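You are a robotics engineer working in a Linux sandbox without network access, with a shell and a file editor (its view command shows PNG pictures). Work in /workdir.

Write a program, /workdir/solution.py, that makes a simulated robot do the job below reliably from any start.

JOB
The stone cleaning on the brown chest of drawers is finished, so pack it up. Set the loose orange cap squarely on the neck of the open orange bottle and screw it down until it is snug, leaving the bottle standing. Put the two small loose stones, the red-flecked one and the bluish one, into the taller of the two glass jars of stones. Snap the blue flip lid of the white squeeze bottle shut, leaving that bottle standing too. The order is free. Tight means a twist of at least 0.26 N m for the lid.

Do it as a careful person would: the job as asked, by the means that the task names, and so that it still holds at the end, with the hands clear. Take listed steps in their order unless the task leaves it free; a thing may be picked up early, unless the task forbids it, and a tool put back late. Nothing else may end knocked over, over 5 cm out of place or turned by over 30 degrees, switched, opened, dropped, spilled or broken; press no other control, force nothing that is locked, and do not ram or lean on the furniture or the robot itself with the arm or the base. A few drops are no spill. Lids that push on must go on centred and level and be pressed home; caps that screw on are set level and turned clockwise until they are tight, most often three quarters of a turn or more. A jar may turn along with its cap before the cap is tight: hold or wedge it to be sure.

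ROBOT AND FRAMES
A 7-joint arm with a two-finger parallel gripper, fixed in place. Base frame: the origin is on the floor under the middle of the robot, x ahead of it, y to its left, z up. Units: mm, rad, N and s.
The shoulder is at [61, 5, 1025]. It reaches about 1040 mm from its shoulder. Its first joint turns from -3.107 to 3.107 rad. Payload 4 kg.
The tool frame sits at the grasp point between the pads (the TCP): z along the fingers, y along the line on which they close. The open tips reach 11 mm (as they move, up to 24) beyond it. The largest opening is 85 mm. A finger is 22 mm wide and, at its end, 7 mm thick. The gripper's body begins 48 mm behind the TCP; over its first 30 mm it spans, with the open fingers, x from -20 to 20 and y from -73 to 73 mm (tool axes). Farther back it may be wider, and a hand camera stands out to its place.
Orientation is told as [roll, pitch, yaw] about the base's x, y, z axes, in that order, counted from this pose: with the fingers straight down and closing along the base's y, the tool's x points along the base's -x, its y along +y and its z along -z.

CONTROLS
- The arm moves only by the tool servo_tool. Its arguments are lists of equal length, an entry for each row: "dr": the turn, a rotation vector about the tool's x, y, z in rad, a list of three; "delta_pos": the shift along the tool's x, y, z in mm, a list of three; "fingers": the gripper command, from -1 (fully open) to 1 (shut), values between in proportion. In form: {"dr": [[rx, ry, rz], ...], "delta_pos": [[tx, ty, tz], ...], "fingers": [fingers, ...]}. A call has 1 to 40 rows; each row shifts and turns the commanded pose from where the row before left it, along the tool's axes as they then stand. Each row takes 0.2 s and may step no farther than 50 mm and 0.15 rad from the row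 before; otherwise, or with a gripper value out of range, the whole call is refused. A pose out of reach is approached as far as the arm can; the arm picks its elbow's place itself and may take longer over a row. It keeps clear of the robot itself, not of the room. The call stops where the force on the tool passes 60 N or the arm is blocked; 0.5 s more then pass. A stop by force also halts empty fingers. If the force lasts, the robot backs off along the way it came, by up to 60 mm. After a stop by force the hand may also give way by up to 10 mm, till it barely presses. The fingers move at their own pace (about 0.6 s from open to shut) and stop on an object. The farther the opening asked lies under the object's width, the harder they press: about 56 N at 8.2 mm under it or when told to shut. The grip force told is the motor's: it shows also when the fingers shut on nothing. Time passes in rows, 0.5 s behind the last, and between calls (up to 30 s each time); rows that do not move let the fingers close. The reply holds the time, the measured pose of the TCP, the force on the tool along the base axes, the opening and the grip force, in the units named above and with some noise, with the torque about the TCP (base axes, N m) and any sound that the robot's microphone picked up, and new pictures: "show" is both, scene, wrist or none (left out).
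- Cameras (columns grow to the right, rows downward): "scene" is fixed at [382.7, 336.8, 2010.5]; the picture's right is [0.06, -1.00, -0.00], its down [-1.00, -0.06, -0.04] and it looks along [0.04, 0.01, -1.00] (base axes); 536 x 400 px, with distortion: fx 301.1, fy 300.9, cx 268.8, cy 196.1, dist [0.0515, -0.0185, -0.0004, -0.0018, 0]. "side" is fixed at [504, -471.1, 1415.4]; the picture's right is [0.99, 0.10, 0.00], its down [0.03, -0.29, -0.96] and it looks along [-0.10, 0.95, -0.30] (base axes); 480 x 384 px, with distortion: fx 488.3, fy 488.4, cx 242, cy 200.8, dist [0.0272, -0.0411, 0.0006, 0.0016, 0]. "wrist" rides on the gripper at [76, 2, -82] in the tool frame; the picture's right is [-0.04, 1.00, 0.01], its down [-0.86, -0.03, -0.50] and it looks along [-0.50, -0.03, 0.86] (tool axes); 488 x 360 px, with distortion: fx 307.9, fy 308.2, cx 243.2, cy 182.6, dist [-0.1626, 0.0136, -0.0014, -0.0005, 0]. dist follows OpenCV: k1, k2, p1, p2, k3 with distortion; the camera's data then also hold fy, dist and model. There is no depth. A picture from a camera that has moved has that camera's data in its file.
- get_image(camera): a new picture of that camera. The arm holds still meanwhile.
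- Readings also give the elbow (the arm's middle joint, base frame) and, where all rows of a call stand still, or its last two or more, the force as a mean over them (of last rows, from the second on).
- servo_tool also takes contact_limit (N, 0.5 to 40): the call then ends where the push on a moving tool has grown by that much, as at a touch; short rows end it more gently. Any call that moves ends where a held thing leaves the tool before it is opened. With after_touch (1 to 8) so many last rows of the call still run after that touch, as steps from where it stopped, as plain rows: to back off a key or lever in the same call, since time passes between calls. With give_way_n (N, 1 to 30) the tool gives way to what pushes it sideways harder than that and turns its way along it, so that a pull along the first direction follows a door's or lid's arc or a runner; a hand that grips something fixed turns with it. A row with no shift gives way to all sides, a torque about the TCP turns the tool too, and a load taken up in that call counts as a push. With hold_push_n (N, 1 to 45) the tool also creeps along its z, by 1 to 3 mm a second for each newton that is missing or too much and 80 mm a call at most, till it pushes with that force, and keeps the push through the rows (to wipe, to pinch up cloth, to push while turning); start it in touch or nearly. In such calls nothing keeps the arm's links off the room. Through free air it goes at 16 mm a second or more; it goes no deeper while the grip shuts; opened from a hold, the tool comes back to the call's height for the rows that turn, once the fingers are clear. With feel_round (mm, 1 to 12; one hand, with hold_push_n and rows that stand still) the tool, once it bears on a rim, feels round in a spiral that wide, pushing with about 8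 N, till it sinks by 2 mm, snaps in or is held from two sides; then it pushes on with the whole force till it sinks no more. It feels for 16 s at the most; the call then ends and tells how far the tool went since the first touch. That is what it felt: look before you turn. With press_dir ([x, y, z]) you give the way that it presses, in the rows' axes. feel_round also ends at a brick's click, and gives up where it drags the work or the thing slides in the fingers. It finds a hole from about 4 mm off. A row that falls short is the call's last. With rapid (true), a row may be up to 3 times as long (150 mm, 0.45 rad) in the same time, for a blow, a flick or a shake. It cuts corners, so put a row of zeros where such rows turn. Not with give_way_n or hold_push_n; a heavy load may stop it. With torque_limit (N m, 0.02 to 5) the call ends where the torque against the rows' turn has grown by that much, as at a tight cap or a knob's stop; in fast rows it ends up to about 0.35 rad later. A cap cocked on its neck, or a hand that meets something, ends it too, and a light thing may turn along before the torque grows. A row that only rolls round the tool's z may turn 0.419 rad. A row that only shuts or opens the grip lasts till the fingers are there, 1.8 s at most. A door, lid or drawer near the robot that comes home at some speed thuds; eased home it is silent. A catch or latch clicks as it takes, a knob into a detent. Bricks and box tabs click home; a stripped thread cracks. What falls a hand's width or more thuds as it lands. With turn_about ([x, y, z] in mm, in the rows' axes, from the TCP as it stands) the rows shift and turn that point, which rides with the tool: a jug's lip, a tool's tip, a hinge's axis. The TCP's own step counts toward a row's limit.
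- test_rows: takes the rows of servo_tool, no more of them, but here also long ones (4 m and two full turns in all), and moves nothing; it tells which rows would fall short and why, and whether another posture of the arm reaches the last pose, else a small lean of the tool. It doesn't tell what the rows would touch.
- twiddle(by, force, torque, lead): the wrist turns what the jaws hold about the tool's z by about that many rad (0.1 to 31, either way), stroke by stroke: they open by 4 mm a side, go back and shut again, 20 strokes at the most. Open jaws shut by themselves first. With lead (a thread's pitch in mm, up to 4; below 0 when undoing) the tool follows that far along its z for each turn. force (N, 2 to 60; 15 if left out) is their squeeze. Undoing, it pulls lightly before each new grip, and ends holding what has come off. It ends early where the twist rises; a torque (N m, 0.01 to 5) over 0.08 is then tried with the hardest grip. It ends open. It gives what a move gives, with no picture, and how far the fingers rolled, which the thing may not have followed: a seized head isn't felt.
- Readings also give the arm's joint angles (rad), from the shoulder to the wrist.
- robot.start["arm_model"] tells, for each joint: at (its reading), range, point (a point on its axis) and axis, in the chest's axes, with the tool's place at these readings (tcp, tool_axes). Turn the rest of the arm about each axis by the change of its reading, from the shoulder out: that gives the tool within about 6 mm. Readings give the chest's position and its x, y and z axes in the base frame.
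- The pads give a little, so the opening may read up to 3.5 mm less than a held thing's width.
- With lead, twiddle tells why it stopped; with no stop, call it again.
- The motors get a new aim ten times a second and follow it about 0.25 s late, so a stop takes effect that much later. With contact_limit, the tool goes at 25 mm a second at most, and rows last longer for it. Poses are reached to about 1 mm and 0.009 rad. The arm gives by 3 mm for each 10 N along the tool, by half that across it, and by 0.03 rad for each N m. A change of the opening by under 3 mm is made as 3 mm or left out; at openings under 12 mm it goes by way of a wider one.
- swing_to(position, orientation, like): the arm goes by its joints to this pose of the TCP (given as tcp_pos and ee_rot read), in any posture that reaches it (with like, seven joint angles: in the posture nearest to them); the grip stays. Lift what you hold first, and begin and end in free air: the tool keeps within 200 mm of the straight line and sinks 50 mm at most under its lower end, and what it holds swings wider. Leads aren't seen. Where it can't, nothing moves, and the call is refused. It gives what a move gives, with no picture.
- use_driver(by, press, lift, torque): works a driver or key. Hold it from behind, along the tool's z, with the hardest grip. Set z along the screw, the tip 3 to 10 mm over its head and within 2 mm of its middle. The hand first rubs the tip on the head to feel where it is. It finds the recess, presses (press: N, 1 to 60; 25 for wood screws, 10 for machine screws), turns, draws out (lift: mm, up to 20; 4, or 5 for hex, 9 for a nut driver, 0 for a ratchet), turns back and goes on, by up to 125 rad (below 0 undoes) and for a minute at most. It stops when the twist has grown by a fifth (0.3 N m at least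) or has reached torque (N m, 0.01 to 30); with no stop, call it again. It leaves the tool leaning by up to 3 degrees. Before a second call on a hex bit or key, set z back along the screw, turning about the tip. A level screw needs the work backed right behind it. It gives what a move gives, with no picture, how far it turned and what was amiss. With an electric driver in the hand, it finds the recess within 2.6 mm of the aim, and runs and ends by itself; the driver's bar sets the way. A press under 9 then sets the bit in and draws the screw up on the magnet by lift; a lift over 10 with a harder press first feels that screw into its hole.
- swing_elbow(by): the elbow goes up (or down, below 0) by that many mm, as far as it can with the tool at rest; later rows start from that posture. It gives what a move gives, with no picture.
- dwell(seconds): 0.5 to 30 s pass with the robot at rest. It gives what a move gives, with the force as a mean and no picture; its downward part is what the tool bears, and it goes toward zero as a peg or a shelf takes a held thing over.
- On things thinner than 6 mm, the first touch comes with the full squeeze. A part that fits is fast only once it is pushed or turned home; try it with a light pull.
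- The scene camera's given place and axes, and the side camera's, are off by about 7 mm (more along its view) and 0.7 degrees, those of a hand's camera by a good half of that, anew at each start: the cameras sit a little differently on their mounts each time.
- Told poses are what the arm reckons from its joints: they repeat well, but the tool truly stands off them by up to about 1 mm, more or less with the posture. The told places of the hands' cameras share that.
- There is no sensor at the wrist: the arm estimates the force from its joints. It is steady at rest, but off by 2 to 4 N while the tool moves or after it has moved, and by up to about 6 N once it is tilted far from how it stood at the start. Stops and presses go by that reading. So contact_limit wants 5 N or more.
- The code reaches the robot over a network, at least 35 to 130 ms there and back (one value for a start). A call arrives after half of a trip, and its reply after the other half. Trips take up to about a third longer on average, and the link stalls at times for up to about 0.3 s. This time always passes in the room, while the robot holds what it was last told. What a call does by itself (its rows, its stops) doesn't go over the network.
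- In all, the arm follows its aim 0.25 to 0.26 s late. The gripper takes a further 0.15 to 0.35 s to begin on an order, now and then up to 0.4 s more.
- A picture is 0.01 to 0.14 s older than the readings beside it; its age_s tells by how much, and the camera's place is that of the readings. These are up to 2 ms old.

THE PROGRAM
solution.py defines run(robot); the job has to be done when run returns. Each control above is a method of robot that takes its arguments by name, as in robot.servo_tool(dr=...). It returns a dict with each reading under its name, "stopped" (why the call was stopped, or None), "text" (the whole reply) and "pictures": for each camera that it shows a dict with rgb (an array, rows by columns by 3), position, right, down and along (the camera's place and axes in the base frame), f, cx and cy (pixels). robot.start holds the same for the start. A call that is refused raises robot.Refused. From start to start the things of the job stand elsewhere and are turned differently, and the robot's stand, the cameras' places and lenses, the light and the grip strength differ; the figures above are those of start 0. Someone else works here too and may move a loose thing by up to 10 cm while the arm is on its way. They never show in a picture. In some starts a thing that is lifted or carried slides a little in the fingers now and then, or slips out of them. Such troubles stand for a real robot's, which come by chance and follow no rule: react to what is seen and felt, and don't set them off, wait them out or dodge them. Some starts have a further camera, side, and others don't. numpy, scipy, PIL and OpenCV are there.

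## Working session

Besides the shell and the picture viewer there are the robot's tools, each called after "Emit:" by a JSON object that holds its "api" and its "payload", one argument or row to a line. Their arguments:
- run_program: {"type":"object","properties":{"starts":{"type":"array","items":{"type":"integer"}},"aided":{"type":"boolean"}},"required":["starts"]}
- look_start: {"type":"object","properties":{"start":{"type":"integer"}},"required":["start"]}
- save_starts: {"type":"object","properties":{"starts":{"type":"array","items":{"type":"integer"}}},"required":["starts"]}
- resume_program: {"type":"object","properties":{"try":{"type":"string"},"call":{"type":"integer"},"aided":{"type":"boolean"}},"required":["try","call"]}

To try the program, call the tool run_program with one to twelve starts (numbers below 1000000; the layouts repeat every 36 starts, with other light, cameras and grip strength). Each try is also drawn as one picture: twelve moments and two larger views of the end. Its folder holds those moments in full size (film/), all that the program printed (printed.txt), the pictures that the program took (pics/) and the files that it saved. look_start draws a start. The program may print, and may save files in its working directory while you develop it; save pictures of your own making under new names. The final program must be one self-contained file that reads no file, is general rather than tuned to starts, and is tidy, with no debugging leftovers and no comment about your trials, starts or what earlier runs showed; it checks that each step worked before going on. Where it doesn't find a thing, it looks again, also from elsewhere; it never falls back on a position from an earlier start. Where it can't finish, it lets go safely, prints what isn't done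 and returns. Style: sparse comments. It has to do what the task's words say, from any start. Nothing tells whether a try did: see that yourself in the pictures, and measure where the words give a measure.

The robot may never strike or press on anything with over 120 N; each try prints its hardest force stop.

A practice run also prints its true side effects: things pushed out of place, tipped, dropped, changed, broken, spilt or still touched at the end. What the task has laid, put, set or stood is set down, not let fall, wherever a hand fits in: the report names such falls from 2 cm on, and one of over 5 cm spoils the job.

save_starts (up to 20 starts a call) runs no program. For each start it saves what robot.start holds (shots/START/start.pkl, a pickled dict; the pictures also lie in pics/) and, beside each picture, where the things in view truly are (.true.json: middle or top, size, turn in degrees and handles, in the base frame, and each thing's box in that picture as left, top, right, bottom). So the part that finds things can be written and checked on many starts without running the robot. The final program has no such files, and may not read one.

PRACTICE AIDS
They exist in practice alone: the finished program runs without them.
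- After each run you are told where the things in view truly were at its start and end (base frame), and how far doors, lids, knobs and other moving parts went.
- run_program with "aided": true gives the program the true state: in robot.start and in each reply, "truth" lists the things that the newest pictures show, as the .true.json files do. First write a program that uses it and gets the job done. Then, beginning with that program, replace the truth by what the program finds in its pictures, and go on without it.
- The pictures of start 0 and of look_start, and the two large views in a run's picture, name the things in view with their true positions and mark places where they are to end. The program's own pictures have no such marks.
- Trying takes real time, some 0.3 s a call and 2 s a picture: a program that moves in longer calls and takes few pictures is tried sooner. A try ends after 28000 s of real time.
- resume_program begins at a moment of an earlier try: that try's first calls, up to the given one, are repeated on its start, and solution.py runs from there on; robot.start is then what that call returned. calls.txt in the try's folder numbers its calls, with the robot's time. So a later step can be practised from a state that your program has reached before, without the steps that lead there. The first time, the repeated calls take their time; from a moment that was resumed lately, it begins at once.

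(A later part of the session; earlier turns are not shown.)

Emit:
{"api": "run_program", "payload": {
  "starts": [442173,556942,294467,452760,645037,123903]
}}

```text
start 442173: the program ran to its end; ended at 475 s after 240 calls; force stops 0; side effects: none; picture: runs/050_start442173/film.png
truly, at the start (base frame, mm): cleaner bottle middle [311.0, 331.0, 897.0], turned -104.0 degrees; jasper stone middle [304.0, 537.0, 788.0], turned -137.0 degrees; tall jar middle [501.0, 315.0, 891.0], turned -173.0 degrees; sodalite stone middle [382.0, 423.0, 788.0], turned 61.0 degrees; cream cleanser flip lid middle [421.0, -75.0, 997.0], turned to 114.6 degrees (shut 0.0, open 150.0); field stone middle [502.0, 317.0, 930.0], turned -52.0 degrees; field stone middle [499.0, 312.0, 903.0], turned -16.0 degrees; field stone middle [477.0, 132.0, 876.0], turned 73.0 degrees; field stone middle [476.0, 133.0, 849.0], turned -154.0 degrees; field stone middle [503.0, 316.0, 876.0], turned -103.0 degrees; short jar middle [476.0, 134.0, 860.0], turned -176.0 degrees; mounted sketch middle [619.0, 193.0, 931.0], turned -97.0 degrees; field stone middle [496.0, 314.0, 849.0], turned -165.0 degrees; field stone middle [474.0, 135.0, 822.0], turned 24.0 degrees; cream cleanser middle [422.0, -44.0, 878.0], turned 179.0 degrees; field stone middle [500.0, 314.0, 822.0], turned -177.0 degrees
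truly, at the end (base frame, mm): cleaner bottle middle [312.0, 331.0, 897.0], turned -106.0 degrees; jasper stone middle [471.0, 283.0, 848.0], turned 111.0 degrees; tall jar middle [501.0, 315.0, 891.0], turned -173.0 degrees; sodalite stone middle [527.0, 288.0, 788.0], turned -142.0 degrees; cream cleanser flip lid middle [422.0, -44.0, 984.0], turned to -0.0 degrees (shut 0.0, open 150.0); cream cleanser middle [422.0, -44.0, 878.0], turned 179.0 degrees; field stone middle [477.0, 132.0, 876.0], turned 73.0 degrees; field stone middle [476.0, 133.0, 849.0], turned -154.0 degrees; short jar middle [476.0, 134.0, 860.0], turned -176.0 degrees; baseball glove middle [474.0, -218.0, 852.0], turned 179.0 degrees; field stone middle [474.0, 135.0, 822.0], turned 24.0 degrees; model car middle [576.0, -47.0, 790.0], turned 179.0 degrees; field stone middle [476.0, 136.0, 795.0], turned -149.0 degrees; mounted sketch middle [619.0, 193.0, 931.0], turned -97.0 degrees; lid middle [312.0, 331.0, 1009.0], turned -110.0 degrees; field stone middle [502.0, 317.0, 930.0], turned -51.0 degrees
truly, parts that move: cream cleanser flip lid turns from 0 (shut) to 150 (open) degrees: 114.6 at the start, -0 to 114.6 on the way, -0 at the end; corner chest top drawer slides from 0 (shut) to 289 (open) mm: 0 at the start, 0 to 0 on the way, 0 at the end; piano key c eight slides from 0 (shut) to 10 (open) mm: -0 at the start, -0 to -0 on the way, -0 at the end; piano key b seven slides from 0 (shut) to 10 (open) mm: -0 at the start, -0 to -0 on the way, -0 at the end
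orange cap: done
red-flecked stone: done
bluish stone: done
flip lid: done

start 556942: the program ran to its end; ended at 500 s after 273 calls; force stops 0; side effects: none; picture: runs/050_start556942/film.png
truly, at the start (base frame, mm): cleaner bottle middle [344.0, 126.0, 977.0], turned 92.0 degrees; jasper stone middle [318.0, 246.0, 856.0], turned -140.0 degrees; tall jar middle [541.0, 279.0, 970.0], turned 177.0 degrees; sodalite stone middle [420.0, 322.0, 856.0], turned -65.0 degrees; cream cleanser flip lid middle [509.0, -175.0, 1091.0], turned to 133.8 degrees (shut 0.0, open 150.0); field stone middle [577.0, 2.0, 953.0], turned 68.0 degrees; field stone middle [576.0, 3.0, 924.0], turned -159.0 degrees; short jar middle [576.0, 5.0, 935.0], turned 180.0 degrees; field stone middle [543.0, 281.0, 1013.0], turned -61.0 degrees; field stone middle [538.0, 276.0, 983.0], turned -26.0 degrees; field stone middle [574.0, 6.0, 894.0], turned 20.0 degrees; mounted sketch middle [680.0, 169.0, 993.0], turned -87.0 degrees; cream cleanser middle [504.0, -134.0, 961.0], turned -173.0 degrees; field stone middle [544.0, 279.0, 953.0], turned -113.0 degrees; field stone middle [576.0, 6.0, 864.0], turned -154.0 degrees; lid middle [397.0, 26.0, 858.0], turned -167.0 degrees
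truly, at the end (base frame, mm): cleaner bottle middle [339.0, 127.0, 977.0], turned 91.0 degrees; jasper stone middle [516.0, 245.0, 861.0], turned -50.0 degrees; tall jar middle [541.0, 279.0, 970.0], turned 177.0 degrees; sodalite stone middle [585.0, 281.0, 861.0], turned 108.0 degrees; cream cleanser flip lid middle [504.0, -134.0, 1082.0], turned to -0.0 degrees (shut 0.0, open 150.0); cream cleanser middle [504.0, -134.0, 961.0], turned -173.0 degrees; field stone middle [577.0, 2.0, 953.0], turned 68.0 degrees; field stone middle [576.0, 3.0, 924.0], turned -159.0 degrees; short jar middle [576.0, 5.0, 935.0], turned 180.0 degrees; lid middle [339.0, 127.0, 1100.0], turned 34.0 degrees; field stone middle [574.0, 6.0, 894.0], turned 20.0 degrees; baseball glove middle [587.0, -317.0, 927.0], turned -173.0 degrees; field stone middle [576.0, 6.0, 864.0], turned -154.0 degrees; model car middle [673.0, -114.0, 857.0], turned -173.0 degrees; mounted sketch middle [680.0, 169.0, 993.0], turned -87.0 degrees; field stone middle [540.0, 282.0, 1013.0], turned -61.0 degrees
truly, parts that move: cream cleanser flip lid turns from 0 (shut) to 150 (open) degrees: 133.8 at the start, -0 to 133.8 on the way, -0 at the end; corner chest top drawer slides from 0 (shut) to 319 (open) mm: 0 at the start, 0 to 0 on the way, 0 at the end
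orange cap: done
red-flecked stone: done
bluish stone: done
flip lid: done

start 294467: the program ran to its end; ended at 463 s after 252 calls; force stops 0; side effects: none; picture: runs/050_start294467/film.png
truly, at the start (base frame, mm): cleaner bottle middle [618.0, 302.0, 865.0], turned -163.0 degrees; jasper stone middle [373.0, 310.0, 758.0], turned 123.0 degrees; tall jar middle [489.0, 450.0, 859.0], turned -79.0 degrees; sodalite stone middle [480.0, 320.0, 758.0], turned -122.0 degrees; cream cleanser flip lid middle [869.0, 423.0, 951.0], turned to 146.2 degrees (shut 0.0, open 150.0)
truly, at the end (base frame, mm): cleaner bottle middle [618.0, 303.0, 865.0], turned -163.0 degrees; jasper stone middle [525.0, 467.0, 764.0], turned -63.0 degrees; tall jar middle [489.0, 450.0, 859.0], turned -79.0 degrees; sodalite stone middle [459.0, 432.0, 758.0], turned 173.0 degrees; cream cleanser flip lid middle [832.0, 423.0, 947.0], turned to -0.0 degrees (shut 0.0, open 150.0); lid middle [618.0, 303.0, 973.0], turned -6.0 degrees; cream cleanser middle [832.0, 423.0, 845.0], turned -89.0 degrees; field stone middle [752.0, 495.0, 844.0], turned -177.0 degrees; field stone middle [752.0, 493.0, 818.0], turned -44.0 degrees; short jar middle [750.0, 493.0, 828.0], turned -65.0 degrees; field stone middle [750.0, 491.0, 791.0], turned 135.0 degrees; field stone middle [749.0, 493.0, 765.0], turned -39.0 degrees; mounted sketch middle [609.0, 580.0, 881.0], turned 12.0 degrees; baseball glove middle [1001.0, 479.0, 823.0], turned -89.0 degrees; field stone middle [488.0, 451.0, 896.0], turned 42.0 degrees; model car middle [830.0, 573.0, 760.0], turned -89.0 degrees
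truly, parts that move: cream cleanser flip lid turns from 0 (shut) to 150 (open) degrees: 146.2 at the start, -0 to 146.2 on the way, -0 at the end; piano key c eight slides from 0 (shut) to 9 (open) mm: -0 at the start, -0 to -0 on the way, -0 at the end; corner chest top drawer slides from 0 (shut) to 282 (open) mm: 0 at the start, 0 to 0 on the way, 0 at the end
orange cap: done
red-flecked stone: done
bluish stone: done
flip lid: done

start 452760: the program ran to its end; ended at 487 s after 245 calls; force stops 0; side effects: none; picture: runs/050_start452760/film.png
truly, at the start (base frame, mm): cleaner bottle middle [301.0, 268.0, 894.0], turned 151.0 degrees; jasper stone middle [261.0, 643.0, 786.0], turned -4.0 degrees; tall jar middle [456.0, 434.0, 888.0], turned 178.0 degrees; sodalite stone middle [272.0, 461.0, 785.0], turned 49.0 degrees; cream cleanser flip lid middle [441.0, 33.0, 995.0], turned to 121.0 degrees (shut 0.0, open 150.0); cream cleanser middle [438.0, 67.0, 877.0], turned -175.0 degrees; field stone middle [493.0, 237.0, 873.0], turned 118.0 degrees; baseball glove middle [508.0, -101.0, 854.0], turned -175.0 degrees; field stone middle [492.0, 237.0, 846.0], turned -109.0 degrees; short jar middle [491.0, 238.0, 857.0], turned -131.0 degrees; lid middle [397.0, 212.0, 787.0], turned -177.0 degrees; field stone middle [489.0, 237.0, 820.0], turned 69.0 degrees
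truly, at the end (base frame, mm): cleaner bottle middle [300.0, 269.0, 895.0], turned 153.0 degrees; jasper stone middle [465.0, 438.0, 951.0], turned -141.0 degrees; tall jar middle [456.0, 434.0, 888.0], turned 178.0 degrees; sodalite stone middle [482.0, 402.0, 790.0], turned 39.0 degrees; cream cleanser flip lid middle [438.0, 67.0, 983.0], turned to -0.0 degrees (shut 0.0, open 150.0); cream cleanser middle [438.0, 67.0, 877.0], turned -175.0 degrees; lid middle [300.0, 269.0, 1005.0], turned -38.0 degrees; field stone middle [493.0, 237.0, 873.0], turned 118.0 degrees; field stone middle [492.0, 237.0, 846.0], turned -109.0 degrees; short jar middle [491.0, 238.0, 857.0], turned -131.0 degrees; baseball glove middle [508.0, -101.0, 854.0], turned -175.0 degrees; field stone middle [489.0, 237.0, 820.0], turned 69.0 degrees; field stone middle [490.0, 239.0, 793.0], turned -105.0 degrees; model car middle [591.0, 80.0, 786.0], turned -175.0 degrees; mounted sketch middle [605.0, 311.0, 930.0], turned -81.0 degrees; field stone middle [457.0, 436.0, 927.0], turned -61.0 degrees
truly, parts that move: cream cleanser flip lid turns from 0 (shut) to 150 (open) degrees: 121 at the start, -0 to 121 on the way, -0 at the end; corner chest top drawer slides from 0 (shut) to 288 (open) mm: 0 at the start, 0 to 0 on the way, 0 at the end; piano key g sharp seven slides from 0 (shut) to 10 (open) mm: -0 at the start, -0 to -0 on the way, -0 at the end; piano key c eight slides from 0 (shut) to 10 (open) mm: -0 at the start, -0 to -0 on the way, -0 at the end; piano key b seven slides from 0 (shut) to 10 (open) mm: -0 at the start, -0 to -0 on the way, -0 at the end; piano key a seven slides from 0 (shut) to 10 (open) mm: -0 at the start, -0 to -0 on the way, -0 at the end
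orange cap: done
red-flecked stone: done
bluish stone: done
flip lid: done

start 645037: the program ran to its end; ended at 464 s after 241 calls; force stops 0; side effects: none; picture: runs/050_start645037/film.png
truly, at the start (base frame, mm): cleaner bottle middle [566.0, 125.0, 970.0], turned -144.0 degrees; jasper stone middle [786.0, 197.0, 851.0], turned 162.0 degrees; tall jar middle [759.0, 48.0, 963.0], turned 123.0 degrees; sodalite stone middle [679.0, 292.0, 851.0], turned 167.0 degrees; cream cleanser flip lid middle [414.0, -242.0, 1056.0], turned to 135.7 degrees (shut 0.0, open 150.0)
truly, at the end (base frame, mm): cleaner bottle middle [565.0, 126.0, 970.0], turned -144.0 degrees; jasper stone middle [713.0, 40.0, 856.0], turned 88.0 degrees; tall jar middle [754.0, 48.0, 963.0], turned 123.0 degrees; sodalite stone middle [764.0, 6.0, 858.0], turned -1.0 degrees; cream cleanser flip lid middle [438.0, -213.0, 1048.0], turned to -0.0 degrees (shut 0.0, open 150.0); cream cleanser middle [438.0, -213.0, 941.0], turned 140.0 degrees; field stone middle [584.0, -205.0, 947.0], turned 57.0 degrees; field stone middle [583.0, -203.0, 918.0], turned -169.0 degrees; short jar middle [583.0, -202.0, 929.0], turned 169.0 degrees; field stone middle [582.0, -201.0, 888.0], turned 9.0 degrees; baseball glove middle [361.0, -397.0, 918.0], turned 140.0 degrees; field stone middle [584.0, -200.0, 859.0], turned -165.0 degrees; lid middle [565.0, 126.0, 1091.0], turned -124.0 degrees; model car middle [566.0, -322.0, 852.0], turned 140.0 degrees; mounted sketch middle [768.0, -149.0, 997.0], turned -136.0 degrees; field stone middle [760.0, 50.0, 1006.0], turned -116.0 degrees
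truly, parts that move: cream cleanser flip lid turns from 0 (shut) to 150 (open) degrees: 135.7 at the start, -0 to 135.7 on the way, -0 at the end; corner chest top drawer slides from 0 (shut) to 315 (open) mm: 0 at the start, 0 to 0 on the way, 0 at the end; piano key c eight slides from 0 (shut) to 11 (open) mm: -0 at the start, -0 to -0 on the way, -0 at the end; piano key a sharp seven slides from 0 (shut) to 11 (open) mm: -0 at the start, -0 to -0 on the way, -0 at the end; piano key a seven slides from 0 (shut) to 11 (open) mm: -0 at the start, -0 to -0 on the way, -0 at the end
orange cap: done
red-flecked stone: done
bluish stone: done
flip lid: done

start 123903: the program ran to its end; ended at 494 s after 274 calls; force stops 0; side effects: none; picture: runs/050_start123903/film.png
truly, at the start (base frame, mm): cleaner bottle middle [409.0, 308.0, 879.0], turned -118.0 degrees; jasper stone middle [326.0, 329.0, 771.0], turned 160.0 degrees; tall jar middle [380.0, 450.0, 872.0], turned -99.0 degrees; sodalite stone middle [237.0, 392.0, 771.0], turned 139.0 degrees; cream cleanser flip lid middle [785.0, 346.0, 973.0], turned to 150.0 degrees (shut 0.0, open 150.0); field stone middle [378.0, 451.0, 911.0], turned 22.0 degrees; field stone middle [382.0, 447.0, 884.0], turned 58.0 degrees; wooden urn middle [158.0, 340.0, 853.0], turned -103.0 degrees; sock rabbit middle [190.0, 472.0, 886.0], turned -17.0 degrees; field stone middle [380.0, 452.0, 858.0], turned -29.0 degrees; field stone middle [379.0, 445.0, 831.0], turned -91.0 degrees
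truly, at the end (base frame, mm): cleaner bottle middle [403.0, 306.0, 879.0], turned -116.0 degrees; jasper stone middle [378.0, 451.0, 934.0], turned 51.0 degrees; tall jar middle [380.0, 450.0, 872.0], turned -99.0 degrees; sodalite stone middle [378.0, 410.0, 779.0], turned -36.0 degrees; cream cleanser flip lid middle [745.0, 349.0, 970.0], turned to -0.0 degrees (shut 0.0, open 150.0); cream cleanser middle [746.0, 349.0, 863.0], turned -94.0 degrees; field stone middle [661.0, 407.0, 858.0], turned -152.0 degrees; field stone middle [661.0, 406.0, 831.0], turned -19.0 degrees; short jar middle [660.0, 404.0, 842.0], turned -41.0 degrees; field stone middle [661.0, 403.0, 805.0], turned 159.0 degrees; field stone middle [659.0, 404.0, 778.0], turned -14.0 degrees; baseball glove middle [919.0, 391.0, 839.0], turned -94.0 degrees; lid middle [403.0, 306.0, 988.0], turned 23.0 degrees; model car middle [757.0, 500.0, 773.0], turned -94.0 degrees; mounted sketch middle [515.0, 531.0, 908.0], turned -22.0 degrees; field stone middle [378.0, 451.0, 911.0], turned 23.0 degrees
truly, parts that move: cream cleanser flip lid turns from 0 (shut) to 150 (open) degrees: 150 at the start, -0 to 150 on the way, -0 at the end; corner chest top drawer slides from 0 (shut) to 284 (open) mm: 0 at the start, 0 to 0 on the way, 0 at the end; piano key c eight slides from 0 (shut) to 9 (open) mm: -0 at the start, -0 to -0 on the way, -0 at the end; piano key b seven slides from 0 (shut) to 9 (open) mm: -0 at the start, -0 to -0 on the way, -0 at the end
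orange cap: done
red-flecked stone: done
bluish stone: done
flip lid: done
```

```bash
cd /workdir && cp solution.py solution_049.py; cp -r src src_049; sed -n 620,1200p solution.py
```

```text
    return np.tanh((norm(step * [1, 0.6, 0.5]) - 0.7 * step[..., 2]) / 0.7)


def find_jars(views, top):
    """Columns of grey stones that stand in a grey ring of glass, as (x, y, top of the stones, radius)."""
    grid = top.grid(4.0, -40)
    spokes = heading(around(16))
    column = np.mean([share(views, "grey", grid + UP * h) for h in (20, 45, 70, 95)], 0)
    column = cv2.GaussianBlur(column, (0, 0), 3) - cv2.GaussianBlur(column, (0, 0), 12)
    jars = []
    for place, _ in peaks(column, grid, 6, 70):
        ring, score = fit_ring(views, greyer, [*place[:2], top.z + 4, 55], [12, 12, 0, 13], (3.0,))
        within = ring_score(views, greyer, ring * [[1, 1, 1, part] for part in (0.72, 0.76, 0.8)], 3.0).min()
        jars.append((min(score, 0.2 - within), ring))
    jars = sorted(jars, key=lambda jar: -jar[0])
    levels = np.arange(40, 240, 3.0)
    for _, ring in jars[:2]:
        solid = share(views, "grey", ring[:3] + spokes * 14 + UP * levels[:, None, None]).mean(1)
        ring[2] += levels[np.argmax(np.cumsum(solid - 0.8 * solid[:20].mean()))]
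    return sorted([ring for score, ring in jars[:2] if score > 0.2], key=lambda ring: -ring[2] - 15 * ring[3])


def shows_stack(view, top, jar):
    """Whether a picture from above has the pale stones in the middle of this jar."""
    middle = at_height(jar, top.z + 2.9 * jar[3]) + np.vstack([heading(around(16)) * r for r in (8, 14, 20)])
    return np.median(view.sample(view.pale, middle)) > 0.14


def find_bottle(views, top, capped):
    """The mouth above the tallest orange thing, as (x, y, z, radius)."""
    grid = top.grid(4.0, -10)
    column = np.mean([share(views, "orange", grid + UP * top.z * h) for h in (0.19, 0.22, 0.25, 0.27)], 0)
    contrast, cap = (more_orange, [0, 0, 20, 3]) if capped else (hollow, 0)
    mouths = []
    for place, filled in peaks(cv2.GaussianBlur(column, (0, 0), 3), grid, 3, 60):
        guess = np.array([*place[:2], 1.29 * top.z, 0.0213 * top.z]) + cap
        ring, score = fit_ring(views, contrast, guess, [14, 14, 20 * (not capped), 3 * (not capped)], (4.0, 2.0))
        mouths.append((score * filled, ring - cap))
    score, ring = max(mouths, key=lambda mouth: mouth[0], default=(0, None))
    return ring if score > 0.12 else None


def bottle_surface(height):
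    """Points and normals of an oval bottle with round shoulders, its long side along x."""
    levels, spokes = np.r_[0, np.linspace(0.005, 0.86, 40)], heading(around(120))
    spokes /= np.sum(np.abs(spokes) ** 2.5, 1, keepdims=True) ** 0.4
    taper = np.interp(levels, [0, 0.005, 0.03, 0.66, 0.73, 0.8, 0.94], [0.3, 0.1, 0, 0, 0.1, 0.32, 1])[:, None, None]
    points = height * (spokes * ((1 - taper) * [0.215, 0.134, 0] + taper * 0.072) + UP * levels[:, None, None])
    return points, unit(np.cross(np.gradient(points, axis=1), np.gradient(points, axis=0)))


def fit_bottle(views, top, mouth, yaws, shifts=np.zeros((1, 3))):
    """Which bearing of the bottle's long side, and which shift, put its outline best on the pictures' edges."""
    foot = at_height(mouth, top.z)
    points, normals = bottle_surface(mouth[2] - top.z)
    scores = np.zeros((len(yaws), len(shifts)))
    for view in views:
        image = np.dstack([view.tint, view.usable])
        for i, yaw in enumerate(yaws):
            turn = rot(UP * yaw)
            facing = np.sum(normals * ((view.eye - foot) @ turn - points), -1) > 0
            outline = facing & ~(np.roll(facing, 1, 1) & np.roll(facing, -1, 1) & np.roll(facing, 1, 0))
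            places = foot + shifts[:, None, None] + points[outline] @ turn.T
            gaps = np.multiply.outer([2, 4], normals[outline] @ turn.T)
            inner, outer = view.sample(image, places - gaps), view.sample(image, places + gaps)
            edge = (np.tanh(norm((inner - outer)[..., :3]) / 0.6) - 0.4) * inner[..., 3] * outer[..., 3]
            scores[i] += edge.mean((1, 2)) * (1 - 0.1 * (norm(shifts) / max(shifts.max(), 4.5)) ** 2)
    best = np.argmax(ndimage.gaussian_filter1d(scores.max(1), 0.04 / abs(yaws[1] - yaws[0])))
    return yaws[best], shifts[np.argmax(scores[best])]


def find_urn(views, top):
    """The widest ring of the round wooden urn, which is lower than the bottle."""
    grid = top.grid(6.0)
    column = np.mean([share(views, "warm", grid + UP * h) for h in (30, 60, 90)], 0)
    column = cv2.GaussianBlur(column - share(views, "orange", grid + UP * 0.21 * top.z), (0, 0), 4)
    rings = [fit_ring(views, warmer, [*place[:2], 1.105 * top.z, 0.072 * top.z], [28, 28, 0, 5], (5.0, 2.5), 20)
             for place, _ in peaks(column, grid, 3, 100)]
    ring, score = max(rings, key=lambda fit: fit[1] - abs(fit[0][3] / top.z - 0.074) * 8, default=(None, 0))
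    return ring if score > 0.25 else None


def find_board(views, top):
    """The pale picture board that stands upright at the wall, as (x, y, z, bearing, half width) of its top edge."""
    steps, ones = np.linspace(-0.9, 0.9, 10), np.ones(10)
    outline = np.c_[np.r_[steps, steps, ones, -ones], np.r_[ones, -ones, steps, steps]]

    def score(rows, gap):
        frames = np.stack(np.broadcast_arrays(heading(rows[:, 3]), UP), 1)
        halves = np.c_[rows[:, 4], (rows[:, 2] - 1.018 * top.z) / 2]
        points = rows[:, None, :3] + (outline - [0, 1]) * halves[:, None] @ frames
        out, back = np.trunc(outline) @ frames, np.cross(UP, frames[:, :1]) * BOARD_THICKNESS / 2
        total, seen = 0.0, 0.0
        for view in views:
            image = np.dstack([view.tint @ [0.5, 0, 1], view.usable])
            edges = points + back * np.sign(np.sum((view.eye - points) * out, -1, keepdims=True))
            inner, outer = view.sample(image, edges - gap * out), view.sample(image, edges + gap * out)
            usable = inner[..., 1] * outer[..., 1] > 0.99
            total, seen = total + (np.tanh((inner - outer)[..., 0] / 0.4) * usable).sum(1), seen + usable.sum(1)
        return total / np.maximum(seen, 100)

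    board = np.r_[top.point([0, top.half[1] - 55, 0.375 * top.z]), bearing(top.along), 0.168 * top.z]
    spread = np.r_[np.abs(top.axes) @ [0.5 * top.half[0], 35, 25], 0.3, 12]
    for gap in (20.0, 8.0, 3.0):
        board, merit = search(lambda rows: score(rows, gap), board, spread)
        spread = gap * np.array([0.7, 0.7, 1, 0.004, 0.5])
    return board if merit > 0.45 else None


def find_lid(views, top):
    """The middle of a small blue thing at a bottle's height."""
    grid = top.grid(6.0, -20)[:, :, None] + UP * np.arange(0.21, 0.305, 0.01)[:, None] * top.z
    blue = share(views, "blue", grid)
    blue = ndimage.gaussian_filter(blue, (1.5, 1.5, 1)) - ndimage.gaussian_filter(blue, (9, 9, 1))
    place, score = (peaks(blue, grid, 1, 0) + [(None, 0)])[0]
    return place if score > 0.2 else None


def spot_looks(view, grid, step):
    """For each place of a grid: the tint and speckle of a stone-sized spot, and how much bare wood lies round it."""
    def mean(image, radius):
        kernel = disc(round(radius / step)).astype(np.float32)
        return cv2.filter2D(image, -1, kernel / kernel.sum())

    light = view.tint[..., 2]
    speckle = np.abs(light - cv2.GaussianBlur(light, (0, 0), 2))
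    image = view.sample(np.dstack([view.tint, speckle, view.usable, view.bare]), grid)
    rim = (mean(image[..., 4:], 36) * 36 ** 2 - mean(image[..., 4:], 26) * 26 ** 2) / (36 ** 2 - 26 ** 2)
    return np.dstack([mean(image[..., :5], 10), rim[..., 1] / np.maximum(rim[..., 0], 0.5)]).transpose(2, 0, 1)


def ramp(value, zero, one):
    return np.clip((value - zero) / (one - zero), 0, 1)


def find_small(views, top, jars):
    """The likeliest places of the cap and the stones, for those that are seen."""
    grid = top.grid(2.0, 35) + UP * 12
    scores, seen = 0.0, 0.0
    for view in views:
        red, blue, light, speckle, usable, alone = spot_looks(view, grid, 2.0)
        stone = ramp(speckle, 0.015, 0.05) * ramp(light, -0.35, -0.1)
        looks = [stone * ramp(blue, 0.05, 0.12) * ramp(red, -0.25, -0.16) * ramp(red, 0.15, 0.05)
                 * ramp(0.57 * blue + 0.82 * red, -0.04, 0.01),
                 stone * ramp(blue, 0.15, 0.25) * ramp(blue, 0.7, 0.55) * ramp(red, -0.18, -0.26),
                 ramp(0.5 * light - blue, 0.3, 0.45) * ramp(light, 0.1, 0.3) * ramp(speckle, 0.1, 0.06)]
        weight = (usable > 0.98) * np.sqrt(steepness(view, grid))
        scores, seen = scores + np.array(looks + [ramp(alone, 0.2, 0.7)]) * weight, seen + weight
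    *scores, alone = scores / np.maximum(seen, 0.8)
    alone *= top.holds(grid, -8)
    for jar in jars:
        alone *= ~near(grid, jar, jar[3] + 5)
    halo = disc(16) - np.pad(disc(14), 2)
    found = {}
    for name, score in zip((RED_STONE, BLUE_STONE, CAP), scores):
        score = cv2.GaussianBlur(score, (0, 0), 2.5)
        best = peaks((score - 0.7 * cv2.dilate(score, halo)) * alone, grid, 2, 40)
        if best and best[0][1] > 0.35:
            weight = score * (norm(grid - best[0][0]) < 22)
            found[name] = np.tensordot(weight, grid, 2) / weight.sum()
    return found


def square_round(place, half):
    offsets = np.arange(-half, half + 1.0)
    return place + combinations(offsets, offsets, [0]).reshape(len(offsets), -1, 3)


def fit_stone(views, top, place):
    """The points of the stone-coloured patch near this place in close pictures, and how clearly it stands out."""
    grid = square_round(at_height(place, top.z + 11), 45)
    odd = morph(share(views, "stony", grid, steepness) > 0.6, cv2.MORPH_CLOSE, 3)
    kernel = np.pad(disc(13), 11) / disc(13).sum() - 0.7 * (disc(24) - np.pad(disc(19), 5)) / (np.pi * 215)
    match = cv2.filter2D(odd.astype(np.float32), -1, kernel) * near(grid, place, 16)
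    for middle, score in peaks(match, grid, 1, 0):
        patch = grid[morph(odd, cv2.MORPH_OPEN, 4) & near(grid, middle, 21)]
        if len(patch) > 250:
            return patch, score
    raise Trouble("it is not where it was seen")


def shows_speckle(view, place):
    grid = square_round(place, 20)
    light = view.sample(view.tint[..., 2], grid)
    speckle = np.abs(cv2.GaussianBlur(light, (0, 0), 0.7) - cv2.GaussianBlur(light, (0, 0), 3))
    return np.median(speckle[near(grid, place, 12)]) > 0.042


def lid_outline(lid):
    """Points on the collar and on the flap of a lid (x, y, z of the collar's top, radius, hinge bearing, opening)."""
    centre, radius, out = lid[:3], lid[3], heading(lid[4])
    ring = heading(around(20)) * radius
    flap = np.vstack([ring, ring + UP * 0.4 * radius]) - out * 1.05 * radius
    return (centre + np.vstack([ring, ring - UP * 0.85 * radius]),
            centre + out * 1.05 * radius + flap @ rot(np.cross(UP, out) * lid[5]).T)


def fit_lid(views, guesses, spread):
    """The lid whose outline best covers the blue patches, and how well it does."""
    patches = []
    for view in views:
        zone = view.cover(guesses.mean(0)[:3] + box_points([(-70, 70), (-70, 70), (-25, 40)], 200)) & view.usable
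        if zone.any():
            x, y, w, h = cv2.boundingRect(zone.astype(np.uint8))
            blue = ramp(view.tint[..., 1], 0.3, 0.58)
            blue = np.maximum(blue, ndimage.binary_erosion(ndimage.binary_fill_holes(blue > 0.5)))
            patches.append((view, (x, y), ((2 * blue - 1) * zone)[y:y + h, x:x + w].astype(np.float32)))

    def overlap(lid):
        parts, total, area = lid_outline(lid), 0.0, 1.0
        for view, corner, blue in patches:
            mask = np.zeros(blue.shape, np.uint8)
            for part in parts:
                pixels = np.round((view.project(part) - corner) * 16).astype(np.int32)
                cv2.fillConvexPoly(mask, cv2.convexHull(pixels), 1, shift=4)
            count = cv2.countNonZero(mask)
            total, area = total + cv2.mean(blue, mask)[0] * count, area + count
        return total, area

    def score(rows):
        return np.array([overlap(row)[0] if -0.05 < row[5] < 2.7 else -np.inf for row in rows])

    lid, _ = max((search(score, guess, spread, 18, 120) for guess in guesses), key=lambda fit: fit[1])
    return lid, np.divide(*overlap(lid))


class Scene:
    """Where the things of the job are, and how high the rest may reach."""

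    def __init__(self, views, top, capped=False):
        self.top, self.views = top, list(views)
        self.jars = find_jars(views, top)
        self.mouth = find_bottle(views, top, capped)
        self.lid = find_lid(views, top)
        self.urn = find_urn(views, top)
        self.board = find_board(views, top)
        self.small = find_small(views, top, self.jars)
        self.known = [(place, 25) for place in self.small.values()] + [(jar, jar[3] + 14) for jar in self.jars]
        if self.urn is not None:
            self.known.append((self.urn, self.urn[3] + 14))
        if self.mouth is not None:
            self.yaw, _ = fit_bottle(views, top, self.mouth, np.arange(-0.2, 3.4, 0.05))
            self.known += [(self.mouth[:3] + heading(self.yaw) * side, 50) for side in (-22, 22)]

    def from_board(self, grid):
        """How far these points lie beyond the picture board's ends, and how far behind it."""
        if self.board is None:
            return np.inf, np.inf
        local = (grid - self.board[:3]) @ rot(UP * self.board[3])
        return np.abs(local[..., 0]) - self.board[4], local[..., 1]

    def clutter(self, grid):
        """Heights of what has no model: pale and orange things reach as high as nearly all pictures show them."""
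        views, top, inside = self.views, self.top, self.top.holds(grid, 10)
        beyond, behind = self.from_board(grid)
        taken = (share(views, "bare", grid, steepness) < 0.5) & inside & ((beyond > 12) | (behind < -50))
        for place, radius in self.known:
            taken &= ~near(grid, place, radius)
        taken = ndimage.binary_fill_holes(morph(taken, cv2.MORPH_OPEN, 3))
        taken |= morph(taken, cv2.MORPH_DILATE, 5) & ~inside
        brown = morph(taken & (share(views, "plush", grid + 30 * UP, steepness) < 0.3), cv2.MORPH_OPEN, 5)
        brown = morph(brown, cv2.MORPH_DILATE, 5)
        heights = np.where(brown, 0.205 * top.z, 36.0) * taken
        levels = np.arange(42.0, 0.42 * top.z, 6.0)
        if taken.any():
            points = grid[taken][:, None] + UP * levels[:, None]
            seen = np.maximum(share(views, "usable", points), 0.3)
            shown = np.maximum(share(views, "plush", points) * ~brown[taken][:, None], share(views, "orange", points))
            solid = (shown > 0.84 * seen) & (levels < ceiling(top, points))
            heights[taken] = np.maximum(heights[taken], (solid * (levels + 8)).max(1))
        return cv2.morphologyEx(heights, cv2.MORPH_OPEN, disc(1))

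    def heights(self, grid, without, give):
        """`give` shrinks, by so many cells, the things that may be brushed without harm."""
        def posts(rows):
            return np.max([heights] + [tall * near(grid, place, radius) for place, radius, tall in rows], 0)

        z, heights = self.top.z, self.clutter(grid)
        if self.urn is not None:
            heights = posts((self.urn, part * self.urn[3], tall * z)
                            for part, tall in ((1, 0.14), (0.8, 0.155), (0.52, 0.22), (0.2, 0.26)))
        if self.lid is not None:
            heights[near(grid, self.lid, 85) & (heights > 0.205 * z)] = 0.205 * z
        firm = [(place, 19, 24) for name, place in self.small.items() if name != without]
        firm += [(jar, jar[3], tall * jar[3]) for jar, tall in zip(self.jars, JAR_HEIGHTS)][without == JAR:]
        if self.lid is not None and without != LID:
            firm.append((self.lid, 45, self.lid[2] + 55 - z))
        if self.mouth is not None:
            tall = self.mouth[2] - z
            oval = np.abs((grid - self.mouth[:3]) @ rot(UP * self.yaw))[..., :2] / [0.215 * tall, 0.136 * tall]
            heights = np.maximum(heights, 0.8 * tall * (np.sum(oval ** 2.5, -1) < 1))
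            firm += [(self.mouth, 22, tall + 24), (self.mouth, 28, tall - 15)] * (without != BOTTLE)
        heights = cv2.erode(heights, disc(give))
        beyond, behind = self.from_board(grid)
        heights[(beyond < -35) & (np.abs(behind) < 0.05 * z)] += 25
        heights[(beyond < 3) & (np.abs(behind) < BOARD_THICKNESS)] = 0.41 * z
        return posts(firm)

    def room(self, without=None, give=0):
        return Room(self.top, lambda grid: self.heights(grid, without, give), 10 + 2.5 * give)


# ---------------------------------------------------------------- moving and looking

class Looker:
    """Takes the hand about above the chest, and pictures with it."""

    def __init__(self, robot):
        self.robot = robot
        self.arm = Arm(robot)
        self.calibration = Calibration()
        self.top = self.room = self.load = None

    def route(self, poses, straight=0.0):
        """Poses along the way that the joints would take, or nearer to the straight line."""
        arm, path = self.arm, []
        for first, last in zip(poses, poses[1:]):
            a, b = arm.posture(*first), arm.posture(*last)
            count = int(np.abs((a - b) * [3, 3, 0, 2, 1, 1, 0.6]).max() / 0.2) + 2
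            for t in np.linspace(0, 1, count + 1)[1:-1]:
                position, axes = arm.pose_of(a + (b - a) * t)
                line = first[0] + (last[0] - first[0]) * t
                path.append(arm.eased(position + (line - position) * straight, axes) or (position, axes))
            path.append(last)
        return path

    def travel(self, pose, **options):
        """Go through free air to a pose; from among things, up first."""
        arm, body = self.arm, hand_points(round(self.arm.width))
        away = unit(at_height(arm.position - arm.shoulder, 0))
        climb = [arm.aim] + [arm.eased(arm.aim[0] + (UP + away * out) * up, arm.aim[1])
                             for out in (0, 0.5, -0.5, 1, -1) for up in range(20, 200, 20)]
        start = next((p for p in climb if p and self.room.clearance([p], body) > 15), arm.aim)
        need = np.clip(self.room.clearance([start, pose], body) - 5, 2, 25)
        lifts = [UP * up - self.top.back * out for up, out in ((0, 0), (40, 0), (80, 0), (60, 50), (130, 0),
                 (120, 100), (190, 0), (190, 150), (40, -60), (80, -100))]
        for least, lift, straight in itertools.product((need, min(need, 10)), lifts, (0.0, 1.0)):
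            via = [arm.eased(position + lift, axes) for position, axes in (start, pose) if lift.any()]
            path = self.route([start] + [p for p in via if p] + [pose], straight)
            if self.room.clearance(path, body) >= least:
                break
        else:
            raise Trouble("the hand has no free way")
        arrived = arm.move([start] + path, **options)
        if arm.stopped and "robot's body" not in arm.stopped:
            raise Trouble("the arm " + arm.stopped)
        if not arrived or abs(arm.joints[2]) > 0.3 and self.room.clearance([pose], body) > 24:
            if not arm.swing(*pose) and not arrived:
                raise Trouble("the arm fell short")

    def viewpoint(self, eye, target, spin):
        """The easy and free pose that comes nearest to seeing `target` from `eye`."""
        arm, body = self.arm, hand_points(round(self.arm.width))
        steps = np.arange(-10, 11) * (20 + 1.5 * np.abs(np.arange(-10, 11)))
        tries = combinations(steps, steps, [-80, -40, 0, 40, 90, 150], around(16))
        found = []
        for nod in (0.12, 0.3, -0.05):
            positions, axes = arm.camera_poses(eye + tries[:, :3], target, tries[:, 3], nod)
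            q = arm.posture(positions, axes)
            good = (arm.reaches(positions, axes, 0.04) & (q[:, 1] > 0.22) & (np.abs(q[:, 0] + 0.15) < 1.5)
                    & (np.abs(q[:, 6]) < 2.2) & (axes[:, 2, 2] < -0.45))
            cost = (norm(tries[:, :3] * [1, 1, 0.6]) / 25 + 0.5 * np.abs(q[:, 6] - spin)
                    + 0.4 * norm(q - arm.joints) + 6 * abs(nod - 0.12))
            found += zip(cost[good], positions[good], axes[good])
        for _, position, axes in sorted(found, key=lambda f: f[0]):
            if self.room.clearance([(position, axes)], body) > 29:
                return position, axes
        raise Trouble("no place to look from")

    def snap(self):
        """A picture of the hand camera from where it is."""
        self.arm.move([], rest=1, show="wrist")
        view = View(self.arm.reply["pictures"]["wrist"])
        view.correct(self.calibration.mount)
        view.mask_fingers(*self.arm.pose, self.arm.width)
        if self.load:
            view.usable &= ~view.cover(self.arm.position + self.load.outline @ self.arm.axes.T)
        classify(view, self.top)
        return view

    def tour(self, sights):
        """Pictures of (eye, target, wrist angle); those that can't be had are left out."""
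        views = []
        for sight in sights:
            try:
                self.travel(self.viewpoint(*sight))
            except Trouble as trouble:
                if self.arm.stopped:
                    raise
                continue
            views.append(self.snap())
        if len(views) < min(2, len(sights)):
            raise Trouble("too few pictures")
        return views

    def circle(self, point, height, radius=85):
        """Pictures of a point from four sides, the last from nearly above."""
        away = unit(at_height(point - self.arm.shoulder, 0))
        return self.tour([(point + (away * u + np.cross(UP, away) * w) * radius + UP * height, point, 0)
                          for u, w in ((-0.3, 1), (-1, 0), (-0.3, -1), (0.2, 0))])

    def calibrate(self, views):
        for view in views:
            self.calibration.add(view)
        self.calibration.solve()

    def get_ready(self):
        """Rise into the elbow-up posture and find the level of the chest's top."""
        arm = self.arm
        if arm.position[2] < 1250:
            arm.move([(at_height(arm.position, 1250), arm.axes)])
        scene = View(self.robot.start["pictures"]["scene"])
        top = self.top = rough_top(scene, arm.shoulder)
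        self.room = Room(top, lambda points: ceiling(top, points) * 1.4)
        out = bearing(arm.position - arm.shoulder)
        spin = np.clip(arm.posture(*arm.pose)[6], -2, 2)
        for turned, z, distance in itertools.product((1, 0.5, 0), (1260, 1235), (440, 400, 470)):
            if arm.swing(at_height(arm.shoulder + heading(out) * distance, z), tool_axes(out + spin * turned)):
                break
        middle = np.clip(top.local(arm.shoulder)[0], -200, 100)
        stops = (-160, -60, 1.6), (0, -140, 0.5), (0, 20, -0.5), (160, -60, -1.6)
        views = self.tour([(top.point([middle + along, back, 590]), top.point([0.5 * middle, 0, 0]),
                            turn * np.sign(spin)) for along, back, turn in stops])
        self.calibrate(views)
        z = top_height(views, top)
        self.top = Top(scene.on_level(scene.project(top.grid(10.0).reshape(-1, 3)), z), z, arm.shoulder)
        self.room = Room(self.top, lambda points: ceiling(self.top, points))
        return views

    def overview(self, shift=0.0):
        top = self.top
        stops = [(along, -0.9) for along in (0.65, 0.3, -0.05, -0.4, -0.75)]
        stops += [(along, 0.25) for along in (-0.95, -0.65, -0.35, -0.05, 0.25, 0.6)]
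        return self.tour([(top.point([along * top.half[0] + shift, back * top.half[1], 0.6 * top.z]),
                           top.point([0.85 * along * top.half[0], 0, 0]), 0) for along, back in stops])


# ---------------------------------------------------------------- the job

def worth(clearance):
    """What a clearance counts for in choosing a way: much while it is small."""
    return np.where(clearance > -1.5, 22 * np.tanh(clearance / 13), -np.inf)


def turned(pose, centre, angle):
    """This pose turned anticlockwise about the upright through `centre`."""
    turn = rot(UP * angle)
    return centre + turn @ (pose[0] - centre), turn @ pose[1]


def moved(poses, offset):
    return [(position + offset, axes) for position, axes in poses]


def foot_in_hand(axes, width, gap, slide=0.0):
    """Where, in the tool frame, a thing's foot lies when the tips that pinch it clear the top by `gap`."""
    up = axes[..., 2, :]
    x = np.clip(slide - 15 * up[..., 0], -7, 7)
    height = gap + x * up[..., 0] + 11 * np.abs(up[..., 0]) + (width / 2 + 10) * np.abs(up[..., 1])
    return np.stack([x, 0 * x, 0 * x + tip_reach(width)], -1) - up * np.asarray(height)[..., None]


def cap_width(mouth):
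    return 2 * mouth[3] + 6.5


def flap_push(lid, axes):
    """For shut fingers held so: the TCP's way that folds the flap down, and its leverage at the start."""
    radius, out = lid[3], heading(lid[4])
    pin, hinge = np.cross(UP, out), lid[:3] + out * 1.05 * radius

    def touch(angle, spot):
        """Where the TCP stands to touch the flap's rim, or its face (None), and which way it pushes."""
        length, face = -rot(pin * angle) @ out, rot(pin * angle) @ UP
        point, push, overhang = hinge + radius * (0.4 * face + 1.85 * length), -face, 0.0
        if spot is not None:
            spoke = length * np.cos(spot) + pin * np.sin(spot)
            point, overhang = hinge + radius * (0.4 * face + 1.05 * length + spoke), 12.0
            push = unit(np.cross(axes[:, 2], np.cross(face, spoke)))
            push *= -np.sign(push @ (spoke + 0.01 * face))
        corner = np.clip(push @ axes * 4, -1, 1) * [11, 7.5, 0] + UP * (tip_reach(0) - overhang)
        return point - axes @ corner, push, push @ np.cross(point - hinge, pin)

    spot = max(np.linspace(-1.0, 1.0, 11), key=lambda s: touch(lid[5], s)[2])
    stops = [touch(angle, spot if axes[:, 2] @ rot(pin * angle) @ UP > 0.05 else None)
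             for angle in np.linspace(max(lid[5], 0.35), 0.15, 12)]
    start, push, leverage = stops[0]
    return [start - 11 * push] + [stop[0] for stop in stops], leverage


class Load(collections.namedtuple("Load", "foot pitch way opening")):
    """A thing in the hand: its foot in the tool frame, and how the hand came down to it."""

    @property
    def outline(self):
        ring = heading(around(16)) * (self.opening / 2 - 6)
        return self.foot + np.vstack([ring - UP, ring + 27 * UP]) @ self.way[0][1]


class Screwer:
    """Turns a cap that sits on its neck, with a new grip at either end of the hand's free stroke."""

    LEAD, THREAD = 0.64, 4.7  # mm for each rad; rad until it is down

    def __init__(self, arm, seat, foot, stroke, ground, total):
        """`seat` is the cap's foot before any turn, `total` how far it has been turned already."""
        self.arm, self.foot, self.stroke, self.ground, self.total = arm, foot, stroke, ground, total
        self.axis, self.axes, self.opening = seat.copy(), arm.aim[1], arm.opening
        self.used = 0.0
        self.hardest = 50.0
        self.biases = []

    def cap(self):
        return self.arm.position + self.arm.axes @ self.foot

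    def wind(self, angle, shift=0.0, rate=0.14, **options):
        """Turn the hand clockwise about the cap while it shifts."""
        position, axes = self.arm.aim
        centre = position + axes @ self.foot
        parts = np.linspace(0, 1, int(abs(angle) / rate) + 2)[1:]
        self.arm.move([turned((position + shift * part, axes), centre + shift * part, -angle * part)
                       for part in parts], **options)
        angle -= wrap(rotvec(self.arm.aim[1] @ axes.T)[2] + angle)
        self.used += angle
        return angle

    def ease(self, angle=0.0, rise=1.0):
        """Take the pressure off, and bring the cap back over the place where it was seated."""
        position, axes = self.arm.aim
        self.wind(angle, at_height(self.axis - axes @ self.foot, self.arm.position[2] + rise) - position, step=8)

    def crept(self):
        """How far the hand has slid down the cap."""
        return self.axis[2] - self.LEAD * np.clip(self.total, 0, self.THREAD) - self.cap()[2]

    def grip(self):
        self.arm.grip(0, rest=2)
        if not self.arm.holding:
            raise Trouble("the fingers lost the cap")

    def make_room(self, angle):
        """Grip anew if the stroke has no room for this turn, or the grip has slid or tilted."""
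        arm = self.arm
        sound = arm.holding and -7 < self.crept() < 2 and norm(arm.aim[1][2] - self.axes[2]) < 0.05
        if not (sound and -0.01 < self.used + angle < self.stroke):
            self.ease()
            arm.grip(self.opening)
            arm.aim = arm.pose
            axes = rot(-UP * self.used) @ self.axes
            arm.move([(at_height(self.axis, self.cap()[2] + self.crept() + 3) - axes @ self.foot, axes)])
            self.wind(self.stroke * (angle < 0) - self.used)
            self.grip()

    def twist(self, angle, push):
        self.make_room(angle)
        self.arm.bear_down(push, 2)
        angle = self.wind(angle, -self.LEAD * angle * UP)
        self.total += angle
        return angle

    def turn_bottle_back(self, angle):
        """Off the chest by a hair, the bottle follows without the cap coming undone."""
        count = int(angle / (self.stroke - 0.05)) + 1
        for _ in range(count):
            self.make_room(-angle / count)
            self.ease(rise=9)
            self.wind(-angle / count, rate=0.07)
            self.arm.shift(-9 * UP, step=2)

    def side_push(self):
        """The bottle's resistance to tipping, as a level force on the cap."""
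        foot = at_height(self.cap(), self.ground)
        return np.cross(self.arm.moment_about(foot), UP) * 1000 / norm(self.cap() - foot)

    def centre_push(self):
        """Give way sideways until the push goes through the middle of the bottle's foot, or it rolls on its rim."""
        for _ in range(7):
            side = self.side_push() - np.mean(self.biases, 0)
            if norm(side) < 1.5 or not self.firm():
                break
            self.arm.shift(unit(side) * min(0.4 * norm(side), 2.5), step=3)
```

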